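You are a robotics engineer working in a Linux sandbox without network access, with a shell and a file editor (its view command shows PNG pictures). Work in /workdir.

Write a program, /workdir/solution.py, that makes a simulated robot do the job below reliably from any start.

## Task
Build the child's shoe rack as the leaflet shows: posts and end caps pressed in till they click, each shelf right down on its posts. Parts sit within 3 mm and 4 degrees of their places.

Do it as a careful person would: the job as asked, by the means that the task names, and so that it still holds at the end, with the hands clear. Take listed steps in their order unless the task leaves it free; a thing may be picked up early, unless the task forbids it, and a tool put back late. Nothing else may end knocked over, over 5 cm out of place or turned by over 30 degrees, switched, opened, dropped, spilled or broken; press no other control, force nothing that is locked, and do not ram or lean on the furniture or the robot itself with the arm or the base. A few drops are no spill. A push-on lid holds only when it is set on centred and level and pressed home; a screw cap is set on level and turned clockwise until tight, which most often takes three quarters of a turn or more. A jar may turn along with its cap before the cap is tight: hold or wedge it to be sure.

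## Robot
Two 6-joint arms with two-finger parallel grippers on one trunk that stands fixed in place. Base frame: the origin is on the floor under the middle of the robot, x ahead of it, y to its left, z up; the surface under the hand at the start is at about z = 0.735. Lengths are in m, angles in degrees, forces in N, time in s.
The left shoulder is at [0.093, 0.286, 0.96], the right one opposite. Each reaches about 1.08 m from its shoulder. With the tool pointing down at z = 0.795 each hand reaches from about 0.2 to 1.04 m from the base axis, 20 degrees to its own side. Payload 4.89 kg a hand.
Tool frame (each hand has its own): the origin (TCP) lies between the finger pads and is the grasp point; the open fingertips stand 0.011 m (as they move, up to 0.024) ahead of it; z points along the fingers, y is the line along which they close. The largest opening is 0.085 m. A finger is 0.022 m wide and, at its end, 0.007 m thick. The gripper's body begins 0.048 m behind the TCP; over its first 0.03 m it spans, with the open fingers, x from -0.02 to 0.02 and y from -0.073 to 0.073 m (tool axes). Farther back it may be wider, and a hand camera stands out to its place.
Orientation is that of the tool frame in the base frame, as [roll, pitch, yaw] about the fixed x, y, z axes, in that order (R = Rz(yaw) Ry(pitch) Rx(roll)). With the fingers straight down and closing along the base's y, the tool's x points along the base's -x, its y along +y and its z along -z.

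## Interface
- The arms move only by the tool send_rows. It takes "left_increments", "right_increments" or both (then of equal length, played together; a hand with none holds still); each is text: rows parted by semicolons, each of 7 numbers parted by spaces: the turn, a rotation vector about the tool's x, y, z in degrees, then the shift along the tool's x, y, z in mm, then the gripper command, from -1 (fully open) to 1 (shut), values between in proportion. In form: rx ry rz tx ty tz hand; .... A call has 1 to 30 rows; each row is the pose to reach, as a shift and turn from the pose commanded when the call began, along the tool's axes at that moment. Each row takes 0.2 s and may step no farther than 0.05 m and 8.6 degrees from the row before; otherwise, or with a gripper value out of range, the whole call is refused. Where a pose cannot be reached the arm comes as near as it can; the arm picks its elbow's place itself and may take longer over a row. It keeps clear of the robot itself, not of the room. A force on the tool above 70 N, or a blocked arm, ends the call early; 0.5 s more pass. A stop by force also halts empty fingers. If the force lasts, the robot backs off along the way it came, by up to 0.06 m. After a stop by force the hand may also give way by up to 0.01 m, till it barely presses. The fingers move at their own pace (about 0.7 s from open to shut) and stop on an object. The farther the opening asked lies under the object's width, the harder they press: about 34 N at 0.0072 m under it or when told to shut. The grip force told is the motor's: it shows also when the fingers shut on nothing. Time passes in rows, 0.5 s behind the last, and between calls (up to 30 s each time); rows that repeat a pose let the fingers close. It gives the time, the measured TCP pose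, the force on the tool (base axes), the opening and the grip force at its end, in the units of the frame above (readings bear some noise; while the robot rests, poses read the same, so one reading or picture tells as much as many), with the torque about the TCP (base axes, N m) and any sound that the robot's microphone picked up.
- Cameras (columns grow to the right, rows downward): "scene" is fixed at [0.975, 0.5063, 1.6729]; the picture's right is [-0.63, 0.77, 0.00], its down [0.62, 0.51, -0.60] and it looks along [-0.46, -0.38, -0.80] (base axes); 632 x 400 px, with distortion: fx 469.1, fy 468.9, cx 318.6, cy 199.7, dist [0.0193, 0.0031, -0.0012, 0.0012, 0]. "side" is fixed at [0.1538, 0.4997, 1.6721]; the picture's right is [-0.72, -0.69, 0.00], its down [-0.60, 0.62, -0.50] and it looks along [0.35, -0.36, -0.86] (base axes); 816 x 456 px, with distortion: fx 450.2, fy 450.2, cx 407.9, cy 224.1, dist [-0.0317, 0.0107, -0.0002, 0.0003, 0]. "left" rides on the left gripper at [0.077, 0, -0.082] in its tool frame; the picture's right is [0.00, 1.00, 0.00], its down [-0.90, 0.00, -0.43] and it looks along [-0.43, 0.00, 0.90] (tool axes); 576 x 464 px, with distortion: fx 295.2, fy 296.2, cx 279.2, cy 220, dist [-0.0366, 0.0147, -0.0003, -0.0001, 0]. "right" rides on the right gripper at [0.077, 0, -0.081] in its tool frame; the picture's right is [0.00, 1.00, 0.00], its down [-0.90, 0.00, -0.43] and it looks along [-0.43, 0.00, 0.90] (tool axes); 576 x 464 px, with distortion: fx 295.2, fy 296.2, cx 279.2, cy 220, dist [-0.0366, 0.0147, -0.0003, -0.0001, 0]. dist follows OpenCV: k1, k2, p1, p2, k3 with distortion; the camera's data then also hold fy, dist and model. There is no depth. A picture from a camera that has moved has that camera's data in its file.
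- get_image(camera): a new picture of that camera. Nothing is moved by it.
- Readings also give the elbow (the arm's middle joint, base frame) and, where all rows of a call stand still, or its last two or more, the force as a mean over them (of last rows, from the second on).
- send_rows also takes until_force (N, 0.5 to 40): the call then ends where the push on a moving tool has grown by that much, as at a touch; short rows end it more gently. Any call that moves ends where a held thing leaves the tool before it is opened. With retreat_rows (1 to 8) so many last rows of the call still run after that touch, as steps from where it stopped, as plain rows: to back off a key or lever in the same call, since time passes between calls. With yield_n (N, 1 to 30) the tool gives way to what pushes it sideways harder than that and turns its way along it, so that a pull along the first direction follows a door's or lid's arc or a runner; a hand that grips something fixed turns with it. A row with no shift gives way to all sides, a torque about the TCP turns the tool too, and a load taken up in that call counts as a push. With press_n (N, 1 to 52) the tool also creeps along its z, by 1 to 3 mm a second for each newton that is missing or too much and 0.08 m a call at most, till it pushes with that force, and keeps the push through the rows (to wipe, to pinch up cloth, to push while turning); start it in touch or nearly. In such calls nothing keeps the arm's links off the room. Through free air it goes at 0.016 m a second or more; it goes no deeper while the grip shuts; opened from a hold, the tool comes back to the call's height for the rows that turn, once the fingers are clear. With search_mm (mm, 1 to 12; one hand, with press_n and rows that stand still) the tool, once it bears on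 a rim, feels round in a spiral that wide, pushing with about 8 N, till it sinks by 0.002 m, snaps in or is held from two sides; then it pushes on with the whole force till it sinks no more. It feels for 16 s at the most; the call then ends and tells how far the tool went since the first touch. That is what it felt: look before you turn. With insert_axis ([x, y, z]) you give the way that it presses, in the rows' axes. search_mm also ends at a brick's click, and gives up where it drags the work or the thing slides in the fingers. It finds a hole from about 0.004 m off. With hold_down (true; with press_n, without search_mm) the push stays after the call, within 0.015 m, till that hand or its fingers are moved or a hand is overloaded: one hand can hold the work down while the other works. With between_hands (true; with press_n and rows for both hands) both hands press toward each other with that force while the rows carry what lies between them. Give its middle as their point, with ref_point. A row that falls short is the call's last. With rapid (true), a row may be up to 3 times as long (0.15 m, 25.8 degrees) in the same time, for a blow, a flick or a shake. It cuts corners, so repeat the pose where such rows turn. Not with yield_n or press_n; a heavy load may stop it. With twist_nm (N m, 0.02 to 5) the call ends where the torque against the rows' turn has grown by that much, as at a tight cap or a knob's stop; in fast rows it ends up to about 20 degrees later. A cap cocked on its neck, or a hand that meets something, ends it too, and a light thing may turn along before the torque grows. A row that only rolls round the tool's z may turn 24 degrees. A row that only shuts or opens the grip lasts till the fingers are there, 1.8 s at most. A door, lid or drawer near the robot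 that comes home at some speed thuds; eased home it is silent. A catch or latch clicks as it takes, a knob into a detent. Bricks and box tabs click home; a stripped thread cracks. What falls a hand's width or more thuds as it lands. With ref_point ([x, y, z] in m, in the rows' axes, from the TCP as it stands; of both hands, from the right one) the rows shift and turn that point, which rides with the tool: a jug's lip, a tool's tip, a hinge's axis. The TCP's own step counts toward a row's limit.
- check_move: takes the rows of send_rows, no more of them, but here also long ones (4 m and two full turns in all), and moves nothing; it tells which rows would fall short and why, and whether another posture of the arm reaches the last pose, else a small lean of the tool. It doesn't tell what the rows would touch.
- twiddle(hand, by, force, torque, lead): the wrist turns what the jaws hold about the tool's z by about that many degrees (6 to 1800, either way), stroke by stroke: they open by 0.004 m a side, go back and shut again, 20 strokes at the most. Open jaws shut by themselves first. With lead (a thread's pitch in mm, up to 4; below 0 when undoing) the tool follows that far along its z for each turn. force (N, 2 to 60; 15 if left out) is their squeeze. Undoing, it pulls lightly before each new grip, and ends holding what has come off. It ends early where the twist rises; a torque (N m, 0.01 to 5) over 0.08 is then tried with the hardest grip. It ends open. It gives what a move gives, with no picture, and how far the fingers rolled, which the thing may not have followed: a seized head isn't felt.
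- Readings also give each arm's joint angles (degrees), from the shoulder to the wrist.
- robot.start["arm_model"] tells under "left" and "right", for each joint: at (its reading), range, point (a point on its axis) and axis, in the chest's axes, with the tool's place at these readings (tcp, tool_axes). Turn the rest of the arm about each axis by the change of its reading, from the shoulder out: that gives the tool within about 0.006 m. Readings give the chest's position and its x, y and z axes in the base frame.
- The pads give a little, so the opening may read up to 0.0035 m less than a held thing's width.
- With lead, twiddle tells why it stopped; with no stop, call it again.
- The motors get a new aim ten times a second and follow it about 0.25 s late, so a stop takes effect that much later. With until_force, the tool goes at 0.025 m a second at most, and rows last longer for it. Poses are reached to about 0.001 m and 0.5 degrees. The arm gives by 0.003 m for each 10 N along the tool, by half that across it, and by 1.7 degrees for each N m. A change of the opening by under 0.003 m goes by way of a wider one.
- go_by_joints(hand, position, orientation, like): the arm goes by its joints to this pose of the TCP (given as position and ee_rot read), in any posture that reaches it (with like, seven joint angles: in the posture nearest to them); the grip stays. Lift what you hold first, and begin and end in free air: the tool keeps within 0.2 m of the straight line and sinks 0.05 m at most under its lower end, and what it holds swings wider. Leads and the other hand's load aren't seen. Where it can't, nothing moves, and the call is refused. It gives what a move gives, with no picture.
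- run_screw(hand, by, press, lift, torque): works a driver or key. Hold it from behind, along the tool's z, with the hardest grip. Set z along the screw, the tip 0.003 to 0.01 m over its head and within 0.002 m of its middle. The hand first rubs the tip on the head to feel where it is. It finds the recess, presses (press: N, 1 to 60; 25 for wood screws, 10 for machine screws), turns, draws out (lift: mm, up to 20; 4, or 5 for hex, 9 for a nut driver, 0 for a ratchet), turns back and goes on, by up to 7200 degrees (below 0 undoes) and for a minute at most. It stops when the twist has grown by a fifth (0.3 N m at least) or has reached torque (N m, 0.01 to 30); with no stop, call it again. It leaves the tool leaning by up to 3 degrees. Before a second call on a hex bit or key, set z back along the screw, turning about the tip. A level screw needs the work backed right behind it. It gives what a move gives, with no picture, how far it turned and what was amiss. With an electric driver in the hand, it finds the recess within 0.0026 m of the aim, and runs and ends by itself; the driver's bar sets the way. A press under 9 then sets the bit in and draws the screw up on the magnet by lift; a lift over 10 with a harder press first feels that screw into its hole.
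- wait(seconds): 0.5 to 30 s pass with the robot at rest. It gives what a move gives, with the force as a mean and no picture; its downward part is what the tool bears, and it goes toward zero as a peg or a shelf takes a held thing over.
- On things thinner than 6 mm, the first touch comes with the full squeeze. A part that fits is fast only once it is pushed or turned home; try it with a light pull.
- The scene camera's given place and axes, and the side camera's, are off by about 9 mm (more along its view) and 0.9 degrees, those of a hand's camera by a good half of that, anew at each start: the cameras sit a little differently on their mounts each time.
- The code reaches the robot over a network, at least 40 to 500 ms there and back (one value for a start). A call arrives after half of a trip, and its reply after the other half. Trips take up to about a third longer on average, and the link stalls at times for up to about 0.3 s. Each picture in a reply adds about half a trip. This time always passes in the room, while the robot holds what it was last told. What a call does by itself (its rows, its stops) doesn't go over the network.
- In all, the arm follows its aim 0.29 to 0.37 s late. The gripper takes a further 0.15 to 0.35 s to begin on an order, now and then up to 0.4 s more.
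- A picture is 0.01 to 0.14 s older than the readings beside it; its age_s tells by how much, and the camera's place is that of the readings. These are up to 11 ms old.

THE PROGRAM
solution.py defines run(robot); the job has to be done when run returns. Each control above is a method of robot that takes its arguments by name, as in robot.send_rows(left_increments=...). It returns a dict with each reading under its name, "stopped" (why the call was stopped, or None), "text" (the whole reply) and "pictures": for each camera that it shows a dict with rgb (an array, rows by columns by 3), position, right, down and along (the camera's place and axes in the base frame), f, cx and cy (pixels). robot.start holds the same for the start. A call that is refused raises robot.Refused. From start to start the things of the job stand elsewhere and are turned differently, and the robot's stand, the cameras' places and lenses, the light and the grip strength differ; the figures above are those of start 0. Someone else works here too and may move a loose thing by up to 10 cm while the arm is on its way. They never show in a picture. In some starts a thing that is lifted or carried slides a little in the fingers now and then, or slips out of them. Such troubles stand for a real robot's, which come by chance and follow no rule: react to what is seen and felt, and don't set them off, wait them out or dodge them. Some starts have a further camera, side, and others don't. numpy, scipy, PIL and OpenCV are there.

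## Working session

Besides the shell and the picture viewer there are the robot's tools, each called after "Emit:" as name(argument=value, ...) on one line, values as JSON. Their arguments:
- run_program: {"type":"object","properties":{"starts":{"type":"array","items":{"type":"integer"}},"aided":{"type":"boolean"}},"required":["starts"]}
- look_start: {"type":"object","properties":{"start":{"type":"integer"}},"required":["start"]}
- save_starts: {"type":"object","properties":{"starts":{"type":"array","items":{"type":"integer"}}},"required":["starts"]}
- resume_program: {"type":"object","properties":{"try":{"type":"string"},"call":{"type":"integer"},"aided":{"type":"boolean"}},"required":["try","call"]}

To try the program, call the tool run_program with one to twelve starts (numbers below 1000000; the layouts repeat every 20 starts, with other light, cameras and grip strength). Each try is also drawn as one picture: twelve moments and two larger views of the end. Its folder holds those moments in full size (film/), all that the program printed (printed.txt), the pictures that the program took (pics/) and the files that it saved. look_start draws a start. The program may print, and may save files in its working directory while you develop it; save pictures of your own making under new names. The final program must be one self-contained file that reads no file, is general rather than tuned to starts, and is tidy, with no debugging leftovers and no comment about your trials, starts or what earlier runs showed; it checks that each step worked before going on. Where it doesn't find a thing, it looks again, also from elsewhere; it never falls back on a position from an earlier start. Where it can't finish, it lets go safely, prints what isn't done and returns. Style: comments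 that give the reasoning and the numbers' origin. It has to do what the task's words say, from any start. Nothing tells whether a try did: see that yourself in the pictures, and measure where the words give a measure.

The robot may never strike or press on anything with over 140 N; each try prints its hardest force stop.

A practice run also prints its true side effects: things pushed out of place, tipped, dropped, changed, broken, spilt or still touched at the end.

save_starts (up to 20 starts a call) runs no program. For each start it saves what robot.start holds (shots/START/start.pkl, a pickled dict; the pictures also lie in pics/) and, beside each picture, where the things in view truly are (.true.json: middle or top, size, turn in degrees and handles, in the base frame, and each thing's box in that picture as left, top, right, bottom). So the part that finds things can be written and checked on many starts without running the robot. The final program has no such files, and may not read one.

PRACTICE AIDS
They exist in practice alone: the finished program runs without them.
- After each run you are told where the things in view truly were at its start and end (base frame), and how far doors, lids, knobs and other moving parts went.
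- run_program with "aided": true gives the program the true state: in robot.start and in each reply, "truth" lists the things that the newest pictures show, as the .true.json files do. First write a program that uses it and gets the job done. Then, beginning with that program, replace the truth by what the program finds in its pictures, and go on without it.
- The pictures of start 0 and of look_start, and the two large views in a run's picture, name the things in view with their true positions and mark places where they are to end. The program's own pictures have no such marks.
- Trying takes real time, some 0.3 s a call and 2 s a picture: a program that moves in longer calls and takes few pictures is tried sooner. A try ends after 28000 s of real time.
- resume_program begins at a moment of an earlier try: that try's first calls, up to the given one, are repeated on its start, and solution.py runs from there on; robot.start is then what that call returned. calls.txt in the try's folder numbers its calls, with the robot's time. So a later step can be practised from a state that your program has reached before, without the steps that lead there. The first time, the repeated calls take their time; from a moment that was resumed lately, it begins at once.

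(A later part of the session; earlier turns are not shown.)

Emit:
run_program(starts=[3,7,8,9,10,11,12,13,14,15,16,17], aided=true)

```text
start 3: the program ran to its end; ended at 362 s after 304 calls; force stops 0; side effects: none; picture: runs/012_start3/film.png
truly, at the start (base frame, m): blue rack shelf middle [0.603, 0.048, 0.761], turned -89.0 degrees; yellow rack shelf middle [0.493, 0.349, 0.761], turned -89.0 degrees; red rack shelf middle [0.504, -0.257, 0.761], turned -89.0 degrees; steel post middle [0.67, 0.412, 0.817], turned -89.0 degrees; steel post middle [0.671, 0.36, 0.817], turned -89.0 degrees; steel post middle [0.672, 0.308, 0.817], turned -89.0 degrees; steel post middle [0.673, 0.256, 0.817], turned -89.0 degrees; steel post middle [0.68, -0.158, 0.817], turned -89.0 degrees; steel post middle [0.681, -0.21, 0.817], turned -89.0 degrees; steel post middle [0.682, -0.262, 0.817], turned -89.0 degrees; steel post middle [0.683, -0.314, 0.817], turned -89.0 degrees; end cap middle [0.408, 0.165, 0.758], turned -53.0 degrees; end cap middle [0.435, 0.063, 0.758], turned 95.0 degrees; end cap middle [0.429, 0.015, 0.758], turned -89.0 degrees; end cap middle [0.406, -0.072, 0.758], turned -34.0 degrees; post block middle [0.682, -0.236, 0.754], turned -89.0 degrees
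truly, at the end (base frame, m): blue rack shelf middle [0.603, 0.048, 0.761], turned -89.0 degrees; yellow rack shelf middle [0.603, 0.048, 0.905], turned -89.0 degrees; red rack shelf middle [0.602, 0.048, 1.049], turned -89.0 degrees; steel post middle [0.505, 0.168, 0.977], turned -89.0 degrees; steel post middle [0.697, 0.171, 0.977], turned -89.0 degrees; steel post middle [0.505, 0.168, 0.833], turned -88.0 degrees; steel post middle [0.697, 0.171, 0.833], turned -89.0 degrees; steel post middle [0.701, -0.071, 0.833], turned -89.0 degrees; steel post middle [0.509, -0.074, 0.833], turned -80.0 degrees; steel post middle [0.701, -0.071, 0.977], turned -89.0 degrees; steel post middle [0.509, -0.074, 0.977], turned -88.0 degrees; end cap middle [0.696, 0.171, 1.067], turned -52.0 degrees; end cap middle [0.504, 0.168, 1.067], turned 94.0 degrees; end cap middle [0.508, -0.074, 1.067], turned -89.0 degrees; end cap middle [0.7, -0.071, 1.067], turned -34.0 degrees
  !! 110.1 steel_up moved in hand [-0.1  0.5 -4.2] tilt 0 yaw -88.0 open 0.0189
  !! moved yellow [0.493, 0.349, 0.761] -89.0 -> [0.48, 0.332, 0.761] -89.0 0
  !! moved yellow [0.48, 0.332, 0.761] -89.0 -> [0.47, 0.319, 0.761] -89.0 0
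  !! 141.7 yellow_hover moved in hand [ 0.4 -0.  -7.1] tilt 0 yaw -89.0 open 0.0181
  !! 226.4 steel_up moved in hand [-0.5 -0.8 -5.7] tilt 1 yaw -88.0 open 0.0188
DONE

start 7: the program ran to its end; ended at 199 s after 170 calls; force stops 0; side effects: none; picture: runs/012_start7/film.png
truly, at the start (base frame, m): blue rack shelf middle [0.602, 0.042, 0.761], turned -90.0 degrees; yellow rack shelf middle [0.497, 0.345, 0.761], turned -90.0 degrees; red rack shelf middle [0.497, -0.261, 0.761], turned -90.0 degrees; steel post middle [0.675, 0.405, 0.817], turned -90.0 degrees; steel post middle [0.675, 0.353, 0.817], turned -90.0 degrees; steel post middle [0.675, 0.301, 0.817], turned -90.0 degrees; steel post middle [0.675, 0.249, 0.817], turned -90.0 degrees; steel post middle [0.675, -0.165, 0.817], turned -90.0 degrees; steel post middle [0.675, -0.217, 0.817], turned -90.0 degrees; steel post middle [0.675, -0.269, 0.817], turned -90.0 degrees; steel post middle [0.675, -0.321, 0.817], turned -90.0 degrees; end cap middle [0.411, 0.147, 0.758], turned 6.0 degrees; end cap middle [0.427, 0.072, 0.758], turned -90.0 degrees; end cap middle [0.427, 0.012, 0.758], turned -90.0 degrees; end cap middle [0.416, -0.085, 0.758], turned 81.0 degrees; post block middle [0.675, -0.243, 0.754], turned -90.0 degrees
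truly, at the end (base frame, m): blue rack shelf middle [0.601, 0.043, 0.761], turned -90.0 degrees; yellow rack shelf middle [0.601, 0.044, 0.905], turned -90.0 degrees; red rack shelf middle [0.497, -0.261, 0.761], turned -90.0 degrees; steel post middle [0.478, 0.552, 0.745], turned -90.0 degrees; steel post middle [0.697, 0.165, 0.977], turned -90.0 degrees; steel post middle [0.505, 0.164, 0.833], turned -90.0 degrees; steel post middle [0.697, 0.164, 0.833], turned -90.0 degrees; steel post middle [0.697, -0.078, 0.833], turned -90.0 degrees; steel post middle [0.505, -0.078, 0.833], turned -90.0 degrees; steel post middle [0.675, -0.269, 0.817], turned -90.0 degrees; steel post middle [0.675, -0.321, 0.817], turned -90.0 degrees; end cap middle [0.389, 0.134, 0.756], turned -16.0 degrees; end cap middle [0.427, 0.072, 0.758], turned -90.0 degrees; end cap middle [0.427, 0.012, 0.758], turned -90.0 degrees; end cap middle [0.416, -0.085, 0.758], turned 81.0 degrees
  !! 124.6 yellow_up moved in hand [  -1.6   -4.6 -139.6] tilt 0 yaw -89.0 open 0.0
  !! lost at [0.4976 0.3458 0.9122] []
  !! 187.3 steel_hover moved in hand [172.5   0.5 -41.2] tilt 0 yaw -90.0 open 0.0
  !! lost at [0.5239 0.1644 1.0731] [('steel post', [0.478, 0.552, 0.745], -90.0, 90), ('end cap', [0.389, 0.134, 0.756], -16.0, 74)]
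STOP lost
[('steel post', [0.478, 0.552, 0.745], -90.0, 90), ('end cap', [0.389, 0.134, 0.756], -16.0, 74)]

start 8: the program ran to its end; ended at 433 s after 288 calls; force stops 0; side effects: none; picture: runs/012_start8/film.png
truly, at the start (base frame, m): blue rack shelf middle [0.501, 0.036, 0.761], turned -90.0 degrees; yellow rack shelf middle [0.396, 0.339, 0.761], turned -90.0 degrees; red rack shelf middle [0.396, -0.267, 0.761], turned -90.0 degrees; steel post middle [0.573, 0.399, 0.817], turned -90.0 degrees; steel post middle [0.574, 0.347, 0.817], turned -90.0 degrees; steel post middle [0.574, 0.295, 0.817], turned -90.0 degrees; steel post middle [0.574, 0.243, 0.817], turned -90.0 degrees; steel post middle [0.574, -0.171, 0.817], turned -90.0 degrees; steel post middle [0.574, -0.223, 0.817], turned -90.0 degrees; steel post middle [0.574, -0.275, 0.817], turned -90.0 degrees; steel post middle [0.574, -0.327, 0.817], turned -90.0 degrees; end cap middle [0.326, 0.126, 0.758], turned -90.0 degrees; end cap middle [0.326, 0.066, 0.758], turned -90.0 degrees; end cap middle [0.326, 0.006, 0.758], turned -90.0 degrees; end cap middle [0.302, -0.078, 0.758], turned 73.0 degrees; post block middle [0.574, 0.321, 0.754], turned -90.0 degrees
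truly, at the end (base frame, m): blue rack shelf middle [0.501, 0.036, 0.761], turned -90.0 degrees; yellow rack shelf middle [0.501, 0.036, 0.905], turned -90.0 degrees; red rack shelf middle [0.501, 0.036, 1.049], turned -90.0 degrees; steel post middle [0.405, 0.157, 0.977], turned -90.0 degrees; steel post middle [0.597, 0.157, 0.977], turned -90.0 degrees; steel post middle [0.405, 0.157, 0.833], turned -90.0 degrees; steel post middle [0.597, 0.157, 0.833], turned -91.0 degrees; steel post middle [0.597, -0.085, 0.833], turned -90.0 degrees; steel post middle [0.405, -0.085, 0.833], turned -90.0 degrees; steel post middle [0.597, -0.085, 0.977], turned -90.0 degrees; steel post middle [0.405, -0.085, 0.977], turned -90.0 degrees; end cap middle [0.597, 0.158, 1.067], turned -90.0 degrees; end cap middle [0.405, 0.157, 1.067], turned -89.0 degrees; end cap middle [0.406, -0.085, 1.067], turned -90.0 degrees; end cap middle [0.598, -0.084, 1.067], turned 73.0 degrees
DONE

start 9: the program ran to its end; ended at 358 s after 313 calls; force stops 0; side effects: none; picture: runs/012_start9/film.png
truly, at the start (base frame, m): blue rack shelf middle [0.502, -0.008, 0.761], turned -90.0 degrees; yellow rack shelf middle [0.397, 0.295, 0.761], turned -90.0 degrees; red rack shelf middle [0.397, -0.311, 0.761], turned -90.0 degrees; steel post middle [0.575, 0.355, 0.817], turned -90.0 degrees; steel post middle [0.575, 0.303, 0.817], turned -90.0 degrees; steel post middle [0.575, 0.251, 0.817], turned -90.0 degrees; steel post middle [0.575, 0.199, 0.817], turned -90.0 degrees; steel post middle [0.575, -0.215, 0.817], turned -90.0 degrees; steel post middle [0.575, -0.267, 0.817], turned -90.0 degrees; steel post middle [0.575, -0.319, 0.817], turned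 -90.0 degrees; steel post middle [0.575, -0.371, 0.817], turned -90.0 degrees; end cap middle [0.338, 0.125, 0.758], turned 11.0 degrees; end cap middle [0.338, 0.012, 0.758], turned 64.0 degrees; end cap middle [0.327, -0.038, 0.758], turned -90.0 degrees; end cap middle [0.359, -0.14, 0.758], turned 178.0 degrees; rack leaflet middle [0.785, -0.032, 0.868], turned -103.0 degrees
truly, at the end (base frame, m): blue rack shelf middle [0.5, -0.008, 0.761], turned -90.0 degrees; yellow rack shelf middle [0.5, -0.008, 0.905], turned -90.0 degrees; red rack shelf middle [0.5, -0.008, 1.049], turned -90.0 degrees; steel post middle [0.404, 0.113, 0.977], turned -90.0 degrees; steel post middle [0.596, 0.113, 0.977], turned -91.0 degrees; steel post middle [0.404, 0.112, 0.833], turned -91.0 degrees; steel post middle [0.596, 0.113, 0.833], turned -90.0 degrees; steel post middle [0.597, -0.129, 0.833], turned -90.0 degrees; steel post middle [0.405, -0.13, 0.833], turned -96.0 degrees; steel post middle [0.596, -0.129, 0.977], turned -91.0 degrees; steel post middle [0.404, -0.129, 0.977], turned -90.0 degrees; end cap middle [0.596, 0.113, 1.067], turned 11.0 degrees; end cap middle [0.404, 0.112, 1.067], turned 63.0 degrees; end cap middle [0.404, -0.13, 1.067], turned -90.0 degrees; end cap middle [0.596, -0.129, 1.067], turned 178.0 degrees
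  !! 132.9 yellow_hover moved in hand [ 0.   0.1 -6.2] tilt 0 yaw -90.0 open 0.0182
  !! 151.2 steel_up moved in hand [-0.6  0.3 -7.6] tilt 1 yaw -91.0 open 0.019
  !! 251.6 red_hover moved in hand [ 0.1 -1.  -7.2] tilt 0 yaw -90.0 open 0.0175
DONE

start 10: the program ran to its end; ended at 419 s after 294 calls; force stops 0; side effects: none; picture: runs/012_start10/film.png
truly, at the start (base frame, m): blue rack shelf middle [0.452, -0.004, 0.761], turned -90.0 degrees; yellow rack shelf middle [0.346, 0.299, 0.761], turned -90.0 degrees; red rack shelf middle [0.347, -0.307, 0.761], turned -90.0 degrees; steel post middle [0.524, 0.36, 0.817], turned -90.0 degrees; steel post middle [0.524, 0.308, 0.817], turned -90.0 degrees; steel post middle [0.524, 0.256, 0.817], turned -90.0 degrees; steel post middle [0.524, 0.204, 0.817], turned -90.0 degrees; steel post middle [0.525, -0.21, 0.817], turned -90.0 degrees; steel post middle [0.525, -0.262, 0.817], turned -90.0 degrees; steel post middle [0.525, -0.314, 0.817], turned -90.0 degrees; steel post middle [0.525, -0.366, 0.817], turned -90.0 degrees; end cap middle [0.253, 0.116, 0.758], turned -169.0 degrees; end cap middle [0.255, 0.032, 0.758], turned 33.0 degrees; end cap middle [0.277, -0.034, 0.758], turned -90.0 degrees; end cap middle [0.253, -0.13, 0.758], turned -77.0 degrees; post block middle [0.525, -0.288, 0.754], turned -90.0 degrees
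truly, at the end (base frame, m): blue rack shelf middle [0.453, -0.005, 0.761], turned -90.0 degrees; yellow rack shelf middle [0.453, -0.005, 0.905], turned -90.0 degrees; red rack shelf middle [0.453, -0.005, 1.049], turned -90.0 degrees; steel post middle [0.357, 0.116, 0.977], turned -90.0 degrees; steel post middle [0.549, 0.116, 0.977], turned -80.0 degrees; steel post middle [0.357, 0.116, 0.833], turned -90.0 degrees; steel post middle [0.549, 0.116, 0.833], turned -89.0 degrees; steel post middle [0.548, -0.126, 0.833], turned -90.0 degrees; steel post middle [0.356, -0.126, 0.833], turned -90.0 degrees; steel post middle [0.549, -0.126, 0.977], turned -90.0 degrees; steel post middle [0.357, -0.126, 0.977], turned -90.0 degrees; end cap middle [0.55, 0.116, 1.067], turned -171.0 degrees; end cap middle [0.358, 0.116, 1.067], turned 33.0 degrees; end cap middle [0.357, -0.126, 1.067], turned -90.0 degrees; end cap middle [0.549, -0.126, 1.067], turned -78.0 degrees
  !! moved red [0.347, -0.307, 0.761] -90.0 -> [0.32, -0.294, 0.761] -90.0 0
  !! 378.9 end_hover moved in hand [-0.4 -0.5 -4. ] tilt 0 yaw -171.0 open 0.0275
DONE

start 11: the program ran to its end; ended at 198 s after 177 calls; force stops 0; side effects: none; picture: runs/012_start11/film.png
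truly, at the start (base frame, m): blue rack shelf middle [0.452, 0.042, 0.761], turned -90.0 degrees; yellow rack shelf middle [0.341, 0.389, 0.761], turned 101.0 degrees; red rack shelf middle [0.347, -0.261, 0.761], turned -90.0 degrees; steel post middle [0.525, 0.405, 0.817], turned -90.0 degrees; steel post middle [0.525, 0.353, 0.817], turned -90.0 degrees; steel post middle [0.525, 0.301, 0.817], turned -90.0 degrees; steel post middle [0.525, 0.249, 0.817], turned -90.0 degrees; steel post middle [0.525, -0.165, 0.817], turned -90.0 degrees; steel post middle [0.525, -0.217, 0.817], turned -90.0 degrees; steel post middle [0.525, -0.269, 0.817], turned -90.0 degrees; steel post middle [0.525, -0.321, 0.817], turned -90.0 degrees; end cap middle [0.309, 0.173, 0.758], turned -22.0 degrees; end cap middle [0.277, 0.072, 0.758], turned -90.0 degrees; end cap middle [0.277, 0.012, 0.758], turned -90.0 degrees; end cap middle [0.297, -0.082, 0.758], turned -78.0 degrees; post block middle [0.525, 0.327, 0.754], turned -90.0 degrees
truly, at the end (base frame, m): blue rack shelf middle [0.453, 0.042, 0.761], turned -90.0 degrees; yellow rack shelf middle [0.453, 0.043, 0.905], turned 90.0 degrees; red rack shelf middle [0.347, -0.261, 0.761], turned -90.0 degrees; steel post middle [0.427, 0.251, 0.813], turned -101.0 degrees; steel post middle [0.549, 0.164, 0.977], turned -90.0 degrees; steel post middle [0.357, 0.163, 0.833], turned -90.0 degrees; steel post middle [0.549, 0.164, 0.833], turned -90.0 degrees; steel post middle [0.549, -0.079, 0.833], turned -90.0 degrees; steel post middle [0.357, -0.079, 0.833], turned -90.0 degrees; steel post middle [0.525, -0.269, 0.817], turned -90.0 degrees; steel post middle [0.525, -0.321, 0.817], turned -90.0 degrees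; end cap middle [0.309, 0.173, 0.758], turned -22.0 degrees; end cap middle [0.277, 0.072, 0.758], turned -90.0 degrees; end cap middle [0.277, 0.012, 0.758], turned -90.0 degrees; end cap middle [0.297, -0.082, 0.758], turned -78.0 degrees
  !! 189.9 steel_hover moved in hand [173.1  -0.8 -43.8] tilt 0 yaw -90.0 open 0.0001
  !! lost at [0.3758 0.1648 1.0747] []
STOP lost
[]

start 12: the program ran to its end; ended at 479 s after 320 calls; force stops 0; side effects: none; picture: runs/012_start12/film.png
truly, at the start (base frame, m): blue rack shelf middle [0.552, -0.008, 0.761], turned -90.0 degrees; yellow rack shelf middle [0.447, 0.295, 0.761], turned -90.0 degrees; red rack shelf middle [0.447, -0.311, 0.761], turned -90.0 degrees; steel post middle [0.625, 0.355, 0.817], turned -90.0 degrees; steel post middle [0.625, 0.303, 0.817], turned -90.0 degrees; steel post middle [0.625, 0.251, 0.817], turned -90.0 degrees; steel post middle [0.625, 0.199, 0.817], turned -90.0 degrees; steel post middle [0.625, -0.215, 0.817], turned -90.0 degrees; steel post middle [0.625, -0.267, 0.817], turned -90.0 degrees; steel post middle [0.625, -0.319, 0.817], turned -90.0 degrees; steel post middle [0.625, -0.371, 0.817], turned -90.0 degrees; end cap middle [0.383, 0.126, 0.758], turned 146.0 degrees; end cap middle [0.377, 0.022, 0.758], turned -90.0 degrees; end cap middle [0.377, -0.038, 0.758], turned -90.0 degrees; end cap middle [0.377, -0.098, 0.758], turned -90.0 degrees; post block middle [0.625, -0.293, 0.754], turned -90.0 degrees
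truly, at the end (base frame, m): blue rack shelf middle [0.55, -0.007, 0.761], turned -90.0 degrees; yellow rack shelf middle [0.55, -0.008, 0.905], turned -90.0 degrees; red rack shelf middle [0.549, -0.008, 1.049], turned -90.0 degrees; steel post middle [0.454, 0.114, 0.977], turned -91.0 degrees; steel post middle [0.646, 0.113, 0.977], turned -91.0 degrees; steel post middle [0.454, 0.114, 0.833], turned -90.0 degrees; steel post middle [0.646, 0.113, 0.833], turned -90.0 degrees; steel post middle [0.646, -0.129, 0.833], turned -90.0 degrees; steel post middle [0.454, -0.128, 0.833], turned -90.0 degrees; steel post middle [0.645, -0.129, 0.977], turned -90.0 degrees; steel post middle [0.453, -0.128, 0.977], turned -90.0 degrees; end cap middle [0.646, 0.113, 1.067], turned 146.0 degrees; end cap middle [0.454, 0.114, 1.067], turned -90.0 degrees; end cap middle [0.453, -0.128, 1.067], turned -90.0 degrees; end cap middle [0.645, -0.129, 1.067], turned -90.0 degrees
DONE

start 13: the program ran to its end; ended at 371 s after 311 calls; force stops 0; side effects: none; picture: runs/012_start13/film.png
truly, at the start (base frame, m): blue rack shelf middle [0.552, -0.008, 0.761], turned -90.0 degrees; yellow rack shelf middle [0.447, 0.295, 0.761], turned -90.0 degrees; red rack shelf middle [0.447, -0.311, 0.761], turned -90.0 degrees; steel post middle [0.625, 0.355, 0.817], turned -90.0 degrees; steel post middle [0.625, 0.303, 0.817], turned -90.0 degrees; steel post middle [0.625, 0.251, 0.817], turned -90.0 degrees; steel post middle [0.625, 0.199, 0.817], turned -90.0 degrees; steel post middle [0.625, -0.215, 0.817], turned -90.0 degrees; steel post middle [0.625, -0.267, 0.817], turned -90.0 degrees; steel post middle [0.625, -0.319, 0.817],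 turned -90.0 degrees; steel post middle [0.625, -0.371, 0.817], turned -90.0 degrees; end cap middle [0.377, 0.082, 0.758], turned -90.0 degrees; end cap middle [0.377, 0.022, 0.758], turned -90.0 degrees; end cap middle [0.377, -0.038, 0.758], turned -90.0 degrees; end cap middle [0.368, -0.139, 0.758], turned 93.0 degrees; post block middle [0.625, 0.277, 0.754], turned -90.0 degrees
truly, at the end (base frame, m): blue rack shelf middle [0.552, -0.009, 0.761], turned -90.0 degrees; yellow rack shelf middle [0.552, -0.009, 0.905], turned -90.0 degrees; red rack shelf middle [0.551, -0.009, 1.049], turned -90.0 degrees; steel post middle [0.456, 0.112, 0.977], turned -90.0 degrees; steel post middle [0.648, 0.112, 0.977], turned -90.0 degrees; steel post middle [0.456, 0.112, 0.833], turned -90.0 degrees; steel post middle [0.648, 0.112, 0.833], turned -91.0 degrees; steel post middle [0.648, -0.13, 0.833], turned -91.0 degrees; steel post middle [0.456, -0.13, 0.833], turned -90.0 degrees; steel post middle [0.648, -0.13, 0.977], turned -91.0 degrees; steel post middle [0.456, -0.13, 0.977], turned -89.0 degrees; end cap middle [0.647, 0.112, 1.067], turned -77.0 degrees; end cap middle [0.455, 0.112, 1.067], turned -90.0 degrees; end cap middle [0.455, -0.13, 1.067], turned -90.0 degrees; end cap middle [0.647, -0.13, 1.067], turned 94.0 degrees
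DONE

start 14: the program ran to its end; ended at 420 s after 304 calls; force stops 0; side effects: none; picture: runs/012_start14/film.png
truly, at the start (base frame, m): blue rack shelf middle [0.607, 0.047, 0.761], turned -89.0 degrees; yellow rack shelf middle [0.497, 0.348, 0.761], turned -89.0 degrees; red rack shelf middle [0.506, -0.257, 0.761], turned -89.0 degrees; steel post middle [0.674, 0.411, 0.817], turned -89.0 degrees; steel post middle [0.675, 0.359, 0.817], turned -89.0 degrees; steel post middle [0.676, 0.307, 0.817], turned -89.0 degrees; steel post middle [0.677, 0.255, 0.817], turned -89.0 degrees; steel post middle [0.683, -0.159, 0.817], turned -89.0 degrees; steel post middle [0.684, -0.211, 0.817], turned -89.0 degrees; steel post middle [0.684, -0.263, 0.817], turned -89.0 degrees; steel post middle [0.685, -0.315, 0.817], turned -89.0 degrees; end cap middle [0.412, 0.154, 0.758], turned 1.0 degrees; end cap middle [0.431, 0.074, 0.758], turned -89.0 degrees; end cap middle [0.432, 0.014, 0.758], turned -89.0 degrees; end cap middle [0.45, -0.082, 0.758], turned -146.0 degrees; post block middle [0.675, 0.333, 0.754], turned -89.0 degrees
truly, at the end (base frame, m): blue rack shelf middle [0.607, 0.047, 0.761], turned -89.0 degrees; yellow rack shelf middle [0.607, 0.048, 0.905], turned -89.0 degrees; red rack shelf middle [0.607, 0.047, 1.049], turned -89.0 degrees; steel post middle [0.509, 0.167, 0.977], turned -90.0 degrees; steel post middle [0.701, 0.17, 0.977], turned -89.0 degrees; steel post middle [0.509, 0.167, 0.833], turned -89.0 degrees; steel post middle [0.701, 0.17, 0.833], turned -89.0 degrees; steel post middle [0.705, -0.072, 0.833], turned -89.0 degrees; steel post middle [0.513, -0.075, 0.833], turned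 -89.0 degrees; steel post middle [0.705, -0.072, 0.977], turned -89.0 degrees; steel post middle [0.513, -0.075, 0.977], turned -89.0 degrees; end cap middle [0.701, 0.17, 1.067], turned 1.0 degrees; end cap middle [0.509, 0.167, 1.067], turned -89.0 degrees; end cap middle [0.513, -0.075, 1.067], turned -89.0 degrees; end cap middle [0.705, -0.072, 1.067], turned -146.0 degrees
  !! moved red [0.506, -0.257, 0.761] -89.0 -> [0.519, -0.229, 0.761] -89.0 0
DONE

start 15: the program ran to its end; ended at 446 s after 333 calls; force stops 0; side effects: none; picture: runs/012_start15/film.png
truly, at the start (base frame, m): blue rack shelf middle [0.652, 0.092, 0.761], turned -90.0 degrees; yellow rack shelf middle [0.547, 0.395, 0.761], turned -90.0 degrees; red rack shelf middle [0.547, -0.211, 0.761], turned -90.0 degrees; steel post middle [0.725, 0.455, 0.817], turned -90.0 degrees; steel post middle [0.725, 0.403, 0.817], turned -90.0 degrees; steel post middle [0.725, 0.351, 0.817], turned -90.0 degrees; steel post middle [0.725, 0.299, 0.817], turned -90.0 degrees; steel post middle [0.725, -0.115, 0.817], turned -90.0 degrees; steel post middle [0.725, -0.167, 0.817], turned -90.0 degrees; steel post middle [0.725, -0.219, 0.817], turned -90.0 degrees; steel post middle [0.725, -0.271, 0.817], turned -90.0 degrees; end cap middle [0.501, 0.215, 0.758], turned 89.0 degrees; end cap middle [0.477, 0.122, 0.758], turned -90.0 degrees; end cap middle [0.477, 0.062, 0.758], turned -90.0 degrees; end cap middle [0.477, 0.002, 0.758], turned -90.0 degrees; post block middle [0.725, -0.193, 0.754], turned -90.0 degrees
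truly, at the end (base frame, m): blue rack shelf middle [0.652, 0.092, 0.761], turned -90.0 degrees; yellow rack shelf middle [0.652, 0.092, 0.905], turned -90.0 degrees; red rack shelf middle [0.653, 0.092, 1.049], turned -90.0 degrees; steel post middle [0.556, 0.213, 0.977], turned -90.0 degrees; steel post middle [0.748, 0.213, 0.977], turned -90.0 degrees; steel post middle [0.556, 0.213, 0.833], turned -90.0 degrees; steel post middle [0.748, 0.213, 0.833], turned -90.0 degrees; steel post middle [0.748, -0.029, 0.833], turned -90.0 degrees; steel post middle [0.556, -0.029, 0.833], turned -90.0 degrees; steel post middle [0.748, -0.029, 0.977], turned -90.0 degrees; steel post middle [0.556, -0.029, 0.977], turned -90.0 degrees; end cap middle [0.748, 0.213, 1.067], turned 88.0 degrees; end cap middle [0.556, 0.213, 1.067], turned -90.0 degrees; end cap middle [0.557, -0.029, 1.067], turned -90.0 degrees; end cap middle [0.749, -0.029, 1.067], turned -90.0 degrees
  !! moved yellow [0.547, 0.395, 0.761] -90.0 -> [0.566, 0.416, 0.761] -90.0 0
  !! moved yellow [0.566, 0.416, 0.761] -90.0 -> [0.576, 0.429, 0.761] -90.0 0
  !! 426.9 end_grip moved in hand [ 0. -2.  1.] tilt 3 yaw -90.0 open 0.0278
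  !! 430.6 end_up moved in hand [-0.8  0.4  0. ] tilt 3 yaw -90.0 open 0.0278
  !! 432.8 end_hover moved in hand [ 0.  -0.9  0.1] tilt 3 yaw -90.0 open 0.0278
  !! 436.4 end_aim moved in hand [0.5 0.7 0.2] tilt 3 yaw -90.0 open 0.0278
DONE

start 16: the program ran to its end; ended at 251 s after 185 calls; force stops 0; side effects: rack mid post2 is still touched; picture: runs/012_start16/film.png
truly, at the start (base frame, m): blue rack shelf middle [0.502, -0.008, 0.761], turned -90.0 degrees; yellow rack shelf middle [0.397, 0.295, 0.761], turned -90.0 degrees; red rack shelf middle [0.397, -0.311, 0.761], turned -90.0 degrees; steel post middle [0.575, 0.355, 0.817], turned -90.0 degrees; steel post middle [0.575, 0.303, 0.817], turned -90.0 degrees; steel post middle [0.575, 0.251, 0.817], turned -90.0 degrees; steel post middle [0.575, 0.199, 0.817], turned -90.0 degrees; steel post middle [0.575, -0.215, 0.817], turned -90.0 degrees; steel post middle [0.575, -0.267, 0.817], turned -90.0 degrees; steel post middle [0.575, -0.319, 0.817], turned -90.0 degrees; steel post middle [0.575, -0.371, 0.817], turned -90.0 degrees; end cap middle [0.327, 0.132, 0.758], turned 176.0 degrees; end cap middle [0.327, 0.022, 0.758], turned -90.0 degrees; end cap middle [0.327, -0.038, 0.758], turned -90.0 degrees; end cap middle [0.347, -0.126, 0.758], turned 43.0 degrees; post block middle [0.575, 0.277, 0.754], turned -90.0 degrees
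truly, at the end (base frame, m): blue rack shelf middle [0.502, -0.008, 0.761], turned -90.0 degrees; yellow rack shelf middle [0.502, -0.008, 0.905], turned -90.0 degrees; red rack shelf middle [0.397, -0.311, 0.761], turned -90.0 degrees; steel post middle [0.405, 0.113, 0.977], turned -90.0 degrees; steel post middle [0.597, 0.113, 0.977], turned -78.0 degrees; steel post middle [0.405, 0.112, 0.833], turned -90.0 degrees; steel post middle [0.597, 0.113, 0.833], turned -90.0 degrees; steel post middle [0.598, -0.129, 0.833], turned -90.0 degrees; steel post middle [0.406, -0.13, 0.833], turned -90.0 degrees; steel post middle [0.43, -0.005, 1.195], turned -89.0 degrees; steel post middle [0.575, -0.371, 0.817], turned -90.0 degrees; end cap middle [0.327, 0.132, 0.758], turned 176.0 degrees; end cap middle [0.327, 0.022, 0.758], turned -90.0 degrees; end cap middle [0.327, -0.038, 0.758], turned -90.0 degrees; end cap middle [0.347, -0.126, 0.758], turned 43.0 degrees
  !! 234.9 steel_up moved in hand [ 0.5  0.5 -3.1] tilt 0 yaw -89.0 open 0.0186
STOP no snap
[('steel post', [0.43, -0.005, 1.195], -89.0, 23)]

start 17: the program ran to its end; ended at 412 s after 310 calls; force stops 0; side effects: none; picture: runs/012_start17/film.png
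truly, at the start (base frame, m): blue rack shelf middle [0.652, -0.008, 0.761], turned -90.0 degrees; yellow rack shelf middle [0.547, 0.295, 0.761], turned -90.0 degrees; red rack shelf middle [0.547, -0.311, 0.761], turned -90.0 degrees; steel post middle [0.725, 0.355, 0.817], turned -90.0 degrees; steel post middle [0.725, 0.303, 0.817], turned -90.0 degrees; steel post middle [0.725, 0.251, 0.817], turned -90.0 degrees; steel post middle [0.725, 0.199, 0.817], turned -90.0 degrees; steel post middle [0.725, -0.215, 0.817], turned -90.0 degrees; steel post middle [0.725, -0.267, 0.817], turned -90.0 degrees; steel post middle [0.725, -0.319, 0.817], turned -90.0 degrees; steel post middle [0.725, -0.371, 0.817], turned -90.0 degrees; end cap middle [0.471, 0.1, 0.758], turned 12.0 degrees; end cap middle [0.477, 0.022, 0.758], turned -90.0 degrees; end cap middle [0.486, -0.025, 0.758], turned -17.0 degrees; end cap middle [0.484, -0.138, 0.758], turned -78.0 degrees; beige work board middle [0.597, -0.008, 0.739], turned -90.0 degrees
truly, at the end (base frame, m): blue rack shelf middle [0.655, -0.008, 0.761], turned -90.0 degrees; yellow rack shelf middle [0.655, -0.008, 0.905], turned -90.0 degrees; red rack shelf middle [0.654, -0.008, 1.049], turned -90.0 degrees; steel post middle [0.559, 0.113, 0.977], turned -90.0 degrees; steel post middle [0.751, 0.113, 0.977], turned -90.0 degrees; steel post middle [0.559, 0.113, 0.833], turned -90.0 degrees; steel post middle [0.751, 0.113, 0.833], turned -90.0 degrees; steel post middle [0.751, -0.129, 0.833], turned -90.0 degrees; steel post middle [0.559, -0.129, 0.833], turned -90.0 degrees; steel post middle [0.751, -0.129, 0.977], turned -90.0 degrees; steel post middle [0.559, -0.129, 0.977], turned -90.0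 degrees; end cap middle [0.75, 0.113, 1.067], turned 12.0 degrees; end cap middle [0.558, 0.113, 1.067], turned -90.0 degrees; end cap middle [0.558, -0.129, 1.067], turned -17.0 degrees; end cap middle [0.75, -0.129, 1.067], turned -79.0 degrees
DONE
```

```bash
cd /workdir
for t in 7 11; do grep -n -B1 -A1 -E 'left the tool|thud' runs/012_start$t/log.txt | cut -c1-200; done; tail -8 runs/012_start16/log.txt | cut -c1-200; ls runs/012_start16/*.pkl | tail -5; ls runs/012_start11/*.pkl | tail -5; ls runs/012_start7/*.pkl | tail -4; tail -12 runs/012_start11/calls.txt | tr '\n' ' '
```

```text
9-shelf 0
10:   124.6 left [0.4976 0.3458 0.9122] [0.9, 0.4, 0.0] 0.0 stopped in row 10 (left hand): the held thing left the tool; the commanded pose is now the measured one None
11-  !! 124.6 yellow_up moved in hand [  -1.6   -4.6 -139.6] tilt 0 yaw -89.0 open 0.0
--
17-post 1 1
18:   187.3 left [0.5239 0.1644 1.0731] [0.1, 0.0, 0.2] 0.0  thud
19-  !! 187.3 steel_hover moved in hand [172.5   0.5 -41.2] tilt 0 yaw -90.0 open 0.0
14-post 1 1
15:   189.9 left [0.3758 0.1648 1.0747] [-0.7, -0.1, 0.1] 0.0001 stopped in row 10 (left hand): the held thing left the tool; the commanded pose is now the measured one thud
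16-  !! 189.9 steel_hover moved in hand [173.1  -0.8 -43.8] tilt 0 yaw -90.0 open 0.0001
   215.7 left [0.4045 0.1125 1.0324] [-0.3, 0.7, 0.3] 0.019 stopped in row snap
post 1 2
  !! 234.9 steel_up moved in hand [ 0.5  0.5 -3.1] tilt 0 yaw -89.0 open 0.0186
   242.4 right [ 0.597  -0.1291  1.0523] [1.0, 0.0, 2.2] 0.0186 stopped in row None
   244.1 right [ 0.5975 -0.1291  1.0522] [0.0, 0.8, 1.2] 0.0186 stopped in row None
   245.8 right [ 0.5975 -0.1288  1.0521] [1.5, -0.5, 1.1] 0.0186 stopped in row None
STOP no snap
[('steel post', [0.43, -0.005, 1.195], -89.0, 23)]
runs/012_start16/049_right_steel_up.pkl
runs/012_start16/050_right_steel_hover.pkl
runs/012_start16/051_right_steel_aim.pkl
runs/012_start16/052_right_steel_fail.pkl
runs/012_start16/053_right_after.pkl
runs/012_start11/043_left_steel_grip.pkl
runs/012_start11/044_left_steel_up.pkl
runs/012_start11/045_left_steel_hover.pkl
runs/012_start11/046_left_after.pkl
runs/012_start11/047_left_after.pkl
runs/012_start7/048_left_steel_up.pkl
runs/012_start7/049_left_steel_hover.pkl
runs/012_start7/050_left_after.pkl
runs/012_start7/051_left_after.pkl
166 186.9 s send_rows 167 187.0 s get_image 168 189.9 s send_rows 169 190.0 s get_image 170 192.6 s wait 171 193.6 s send_rows 172 194.9 s send_rows 173 194.9 s get_image 174 196.0 s send_rows 175 197.1 s send_rows 176 198.4 s send_rows 177 198.4 s get_image 
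```

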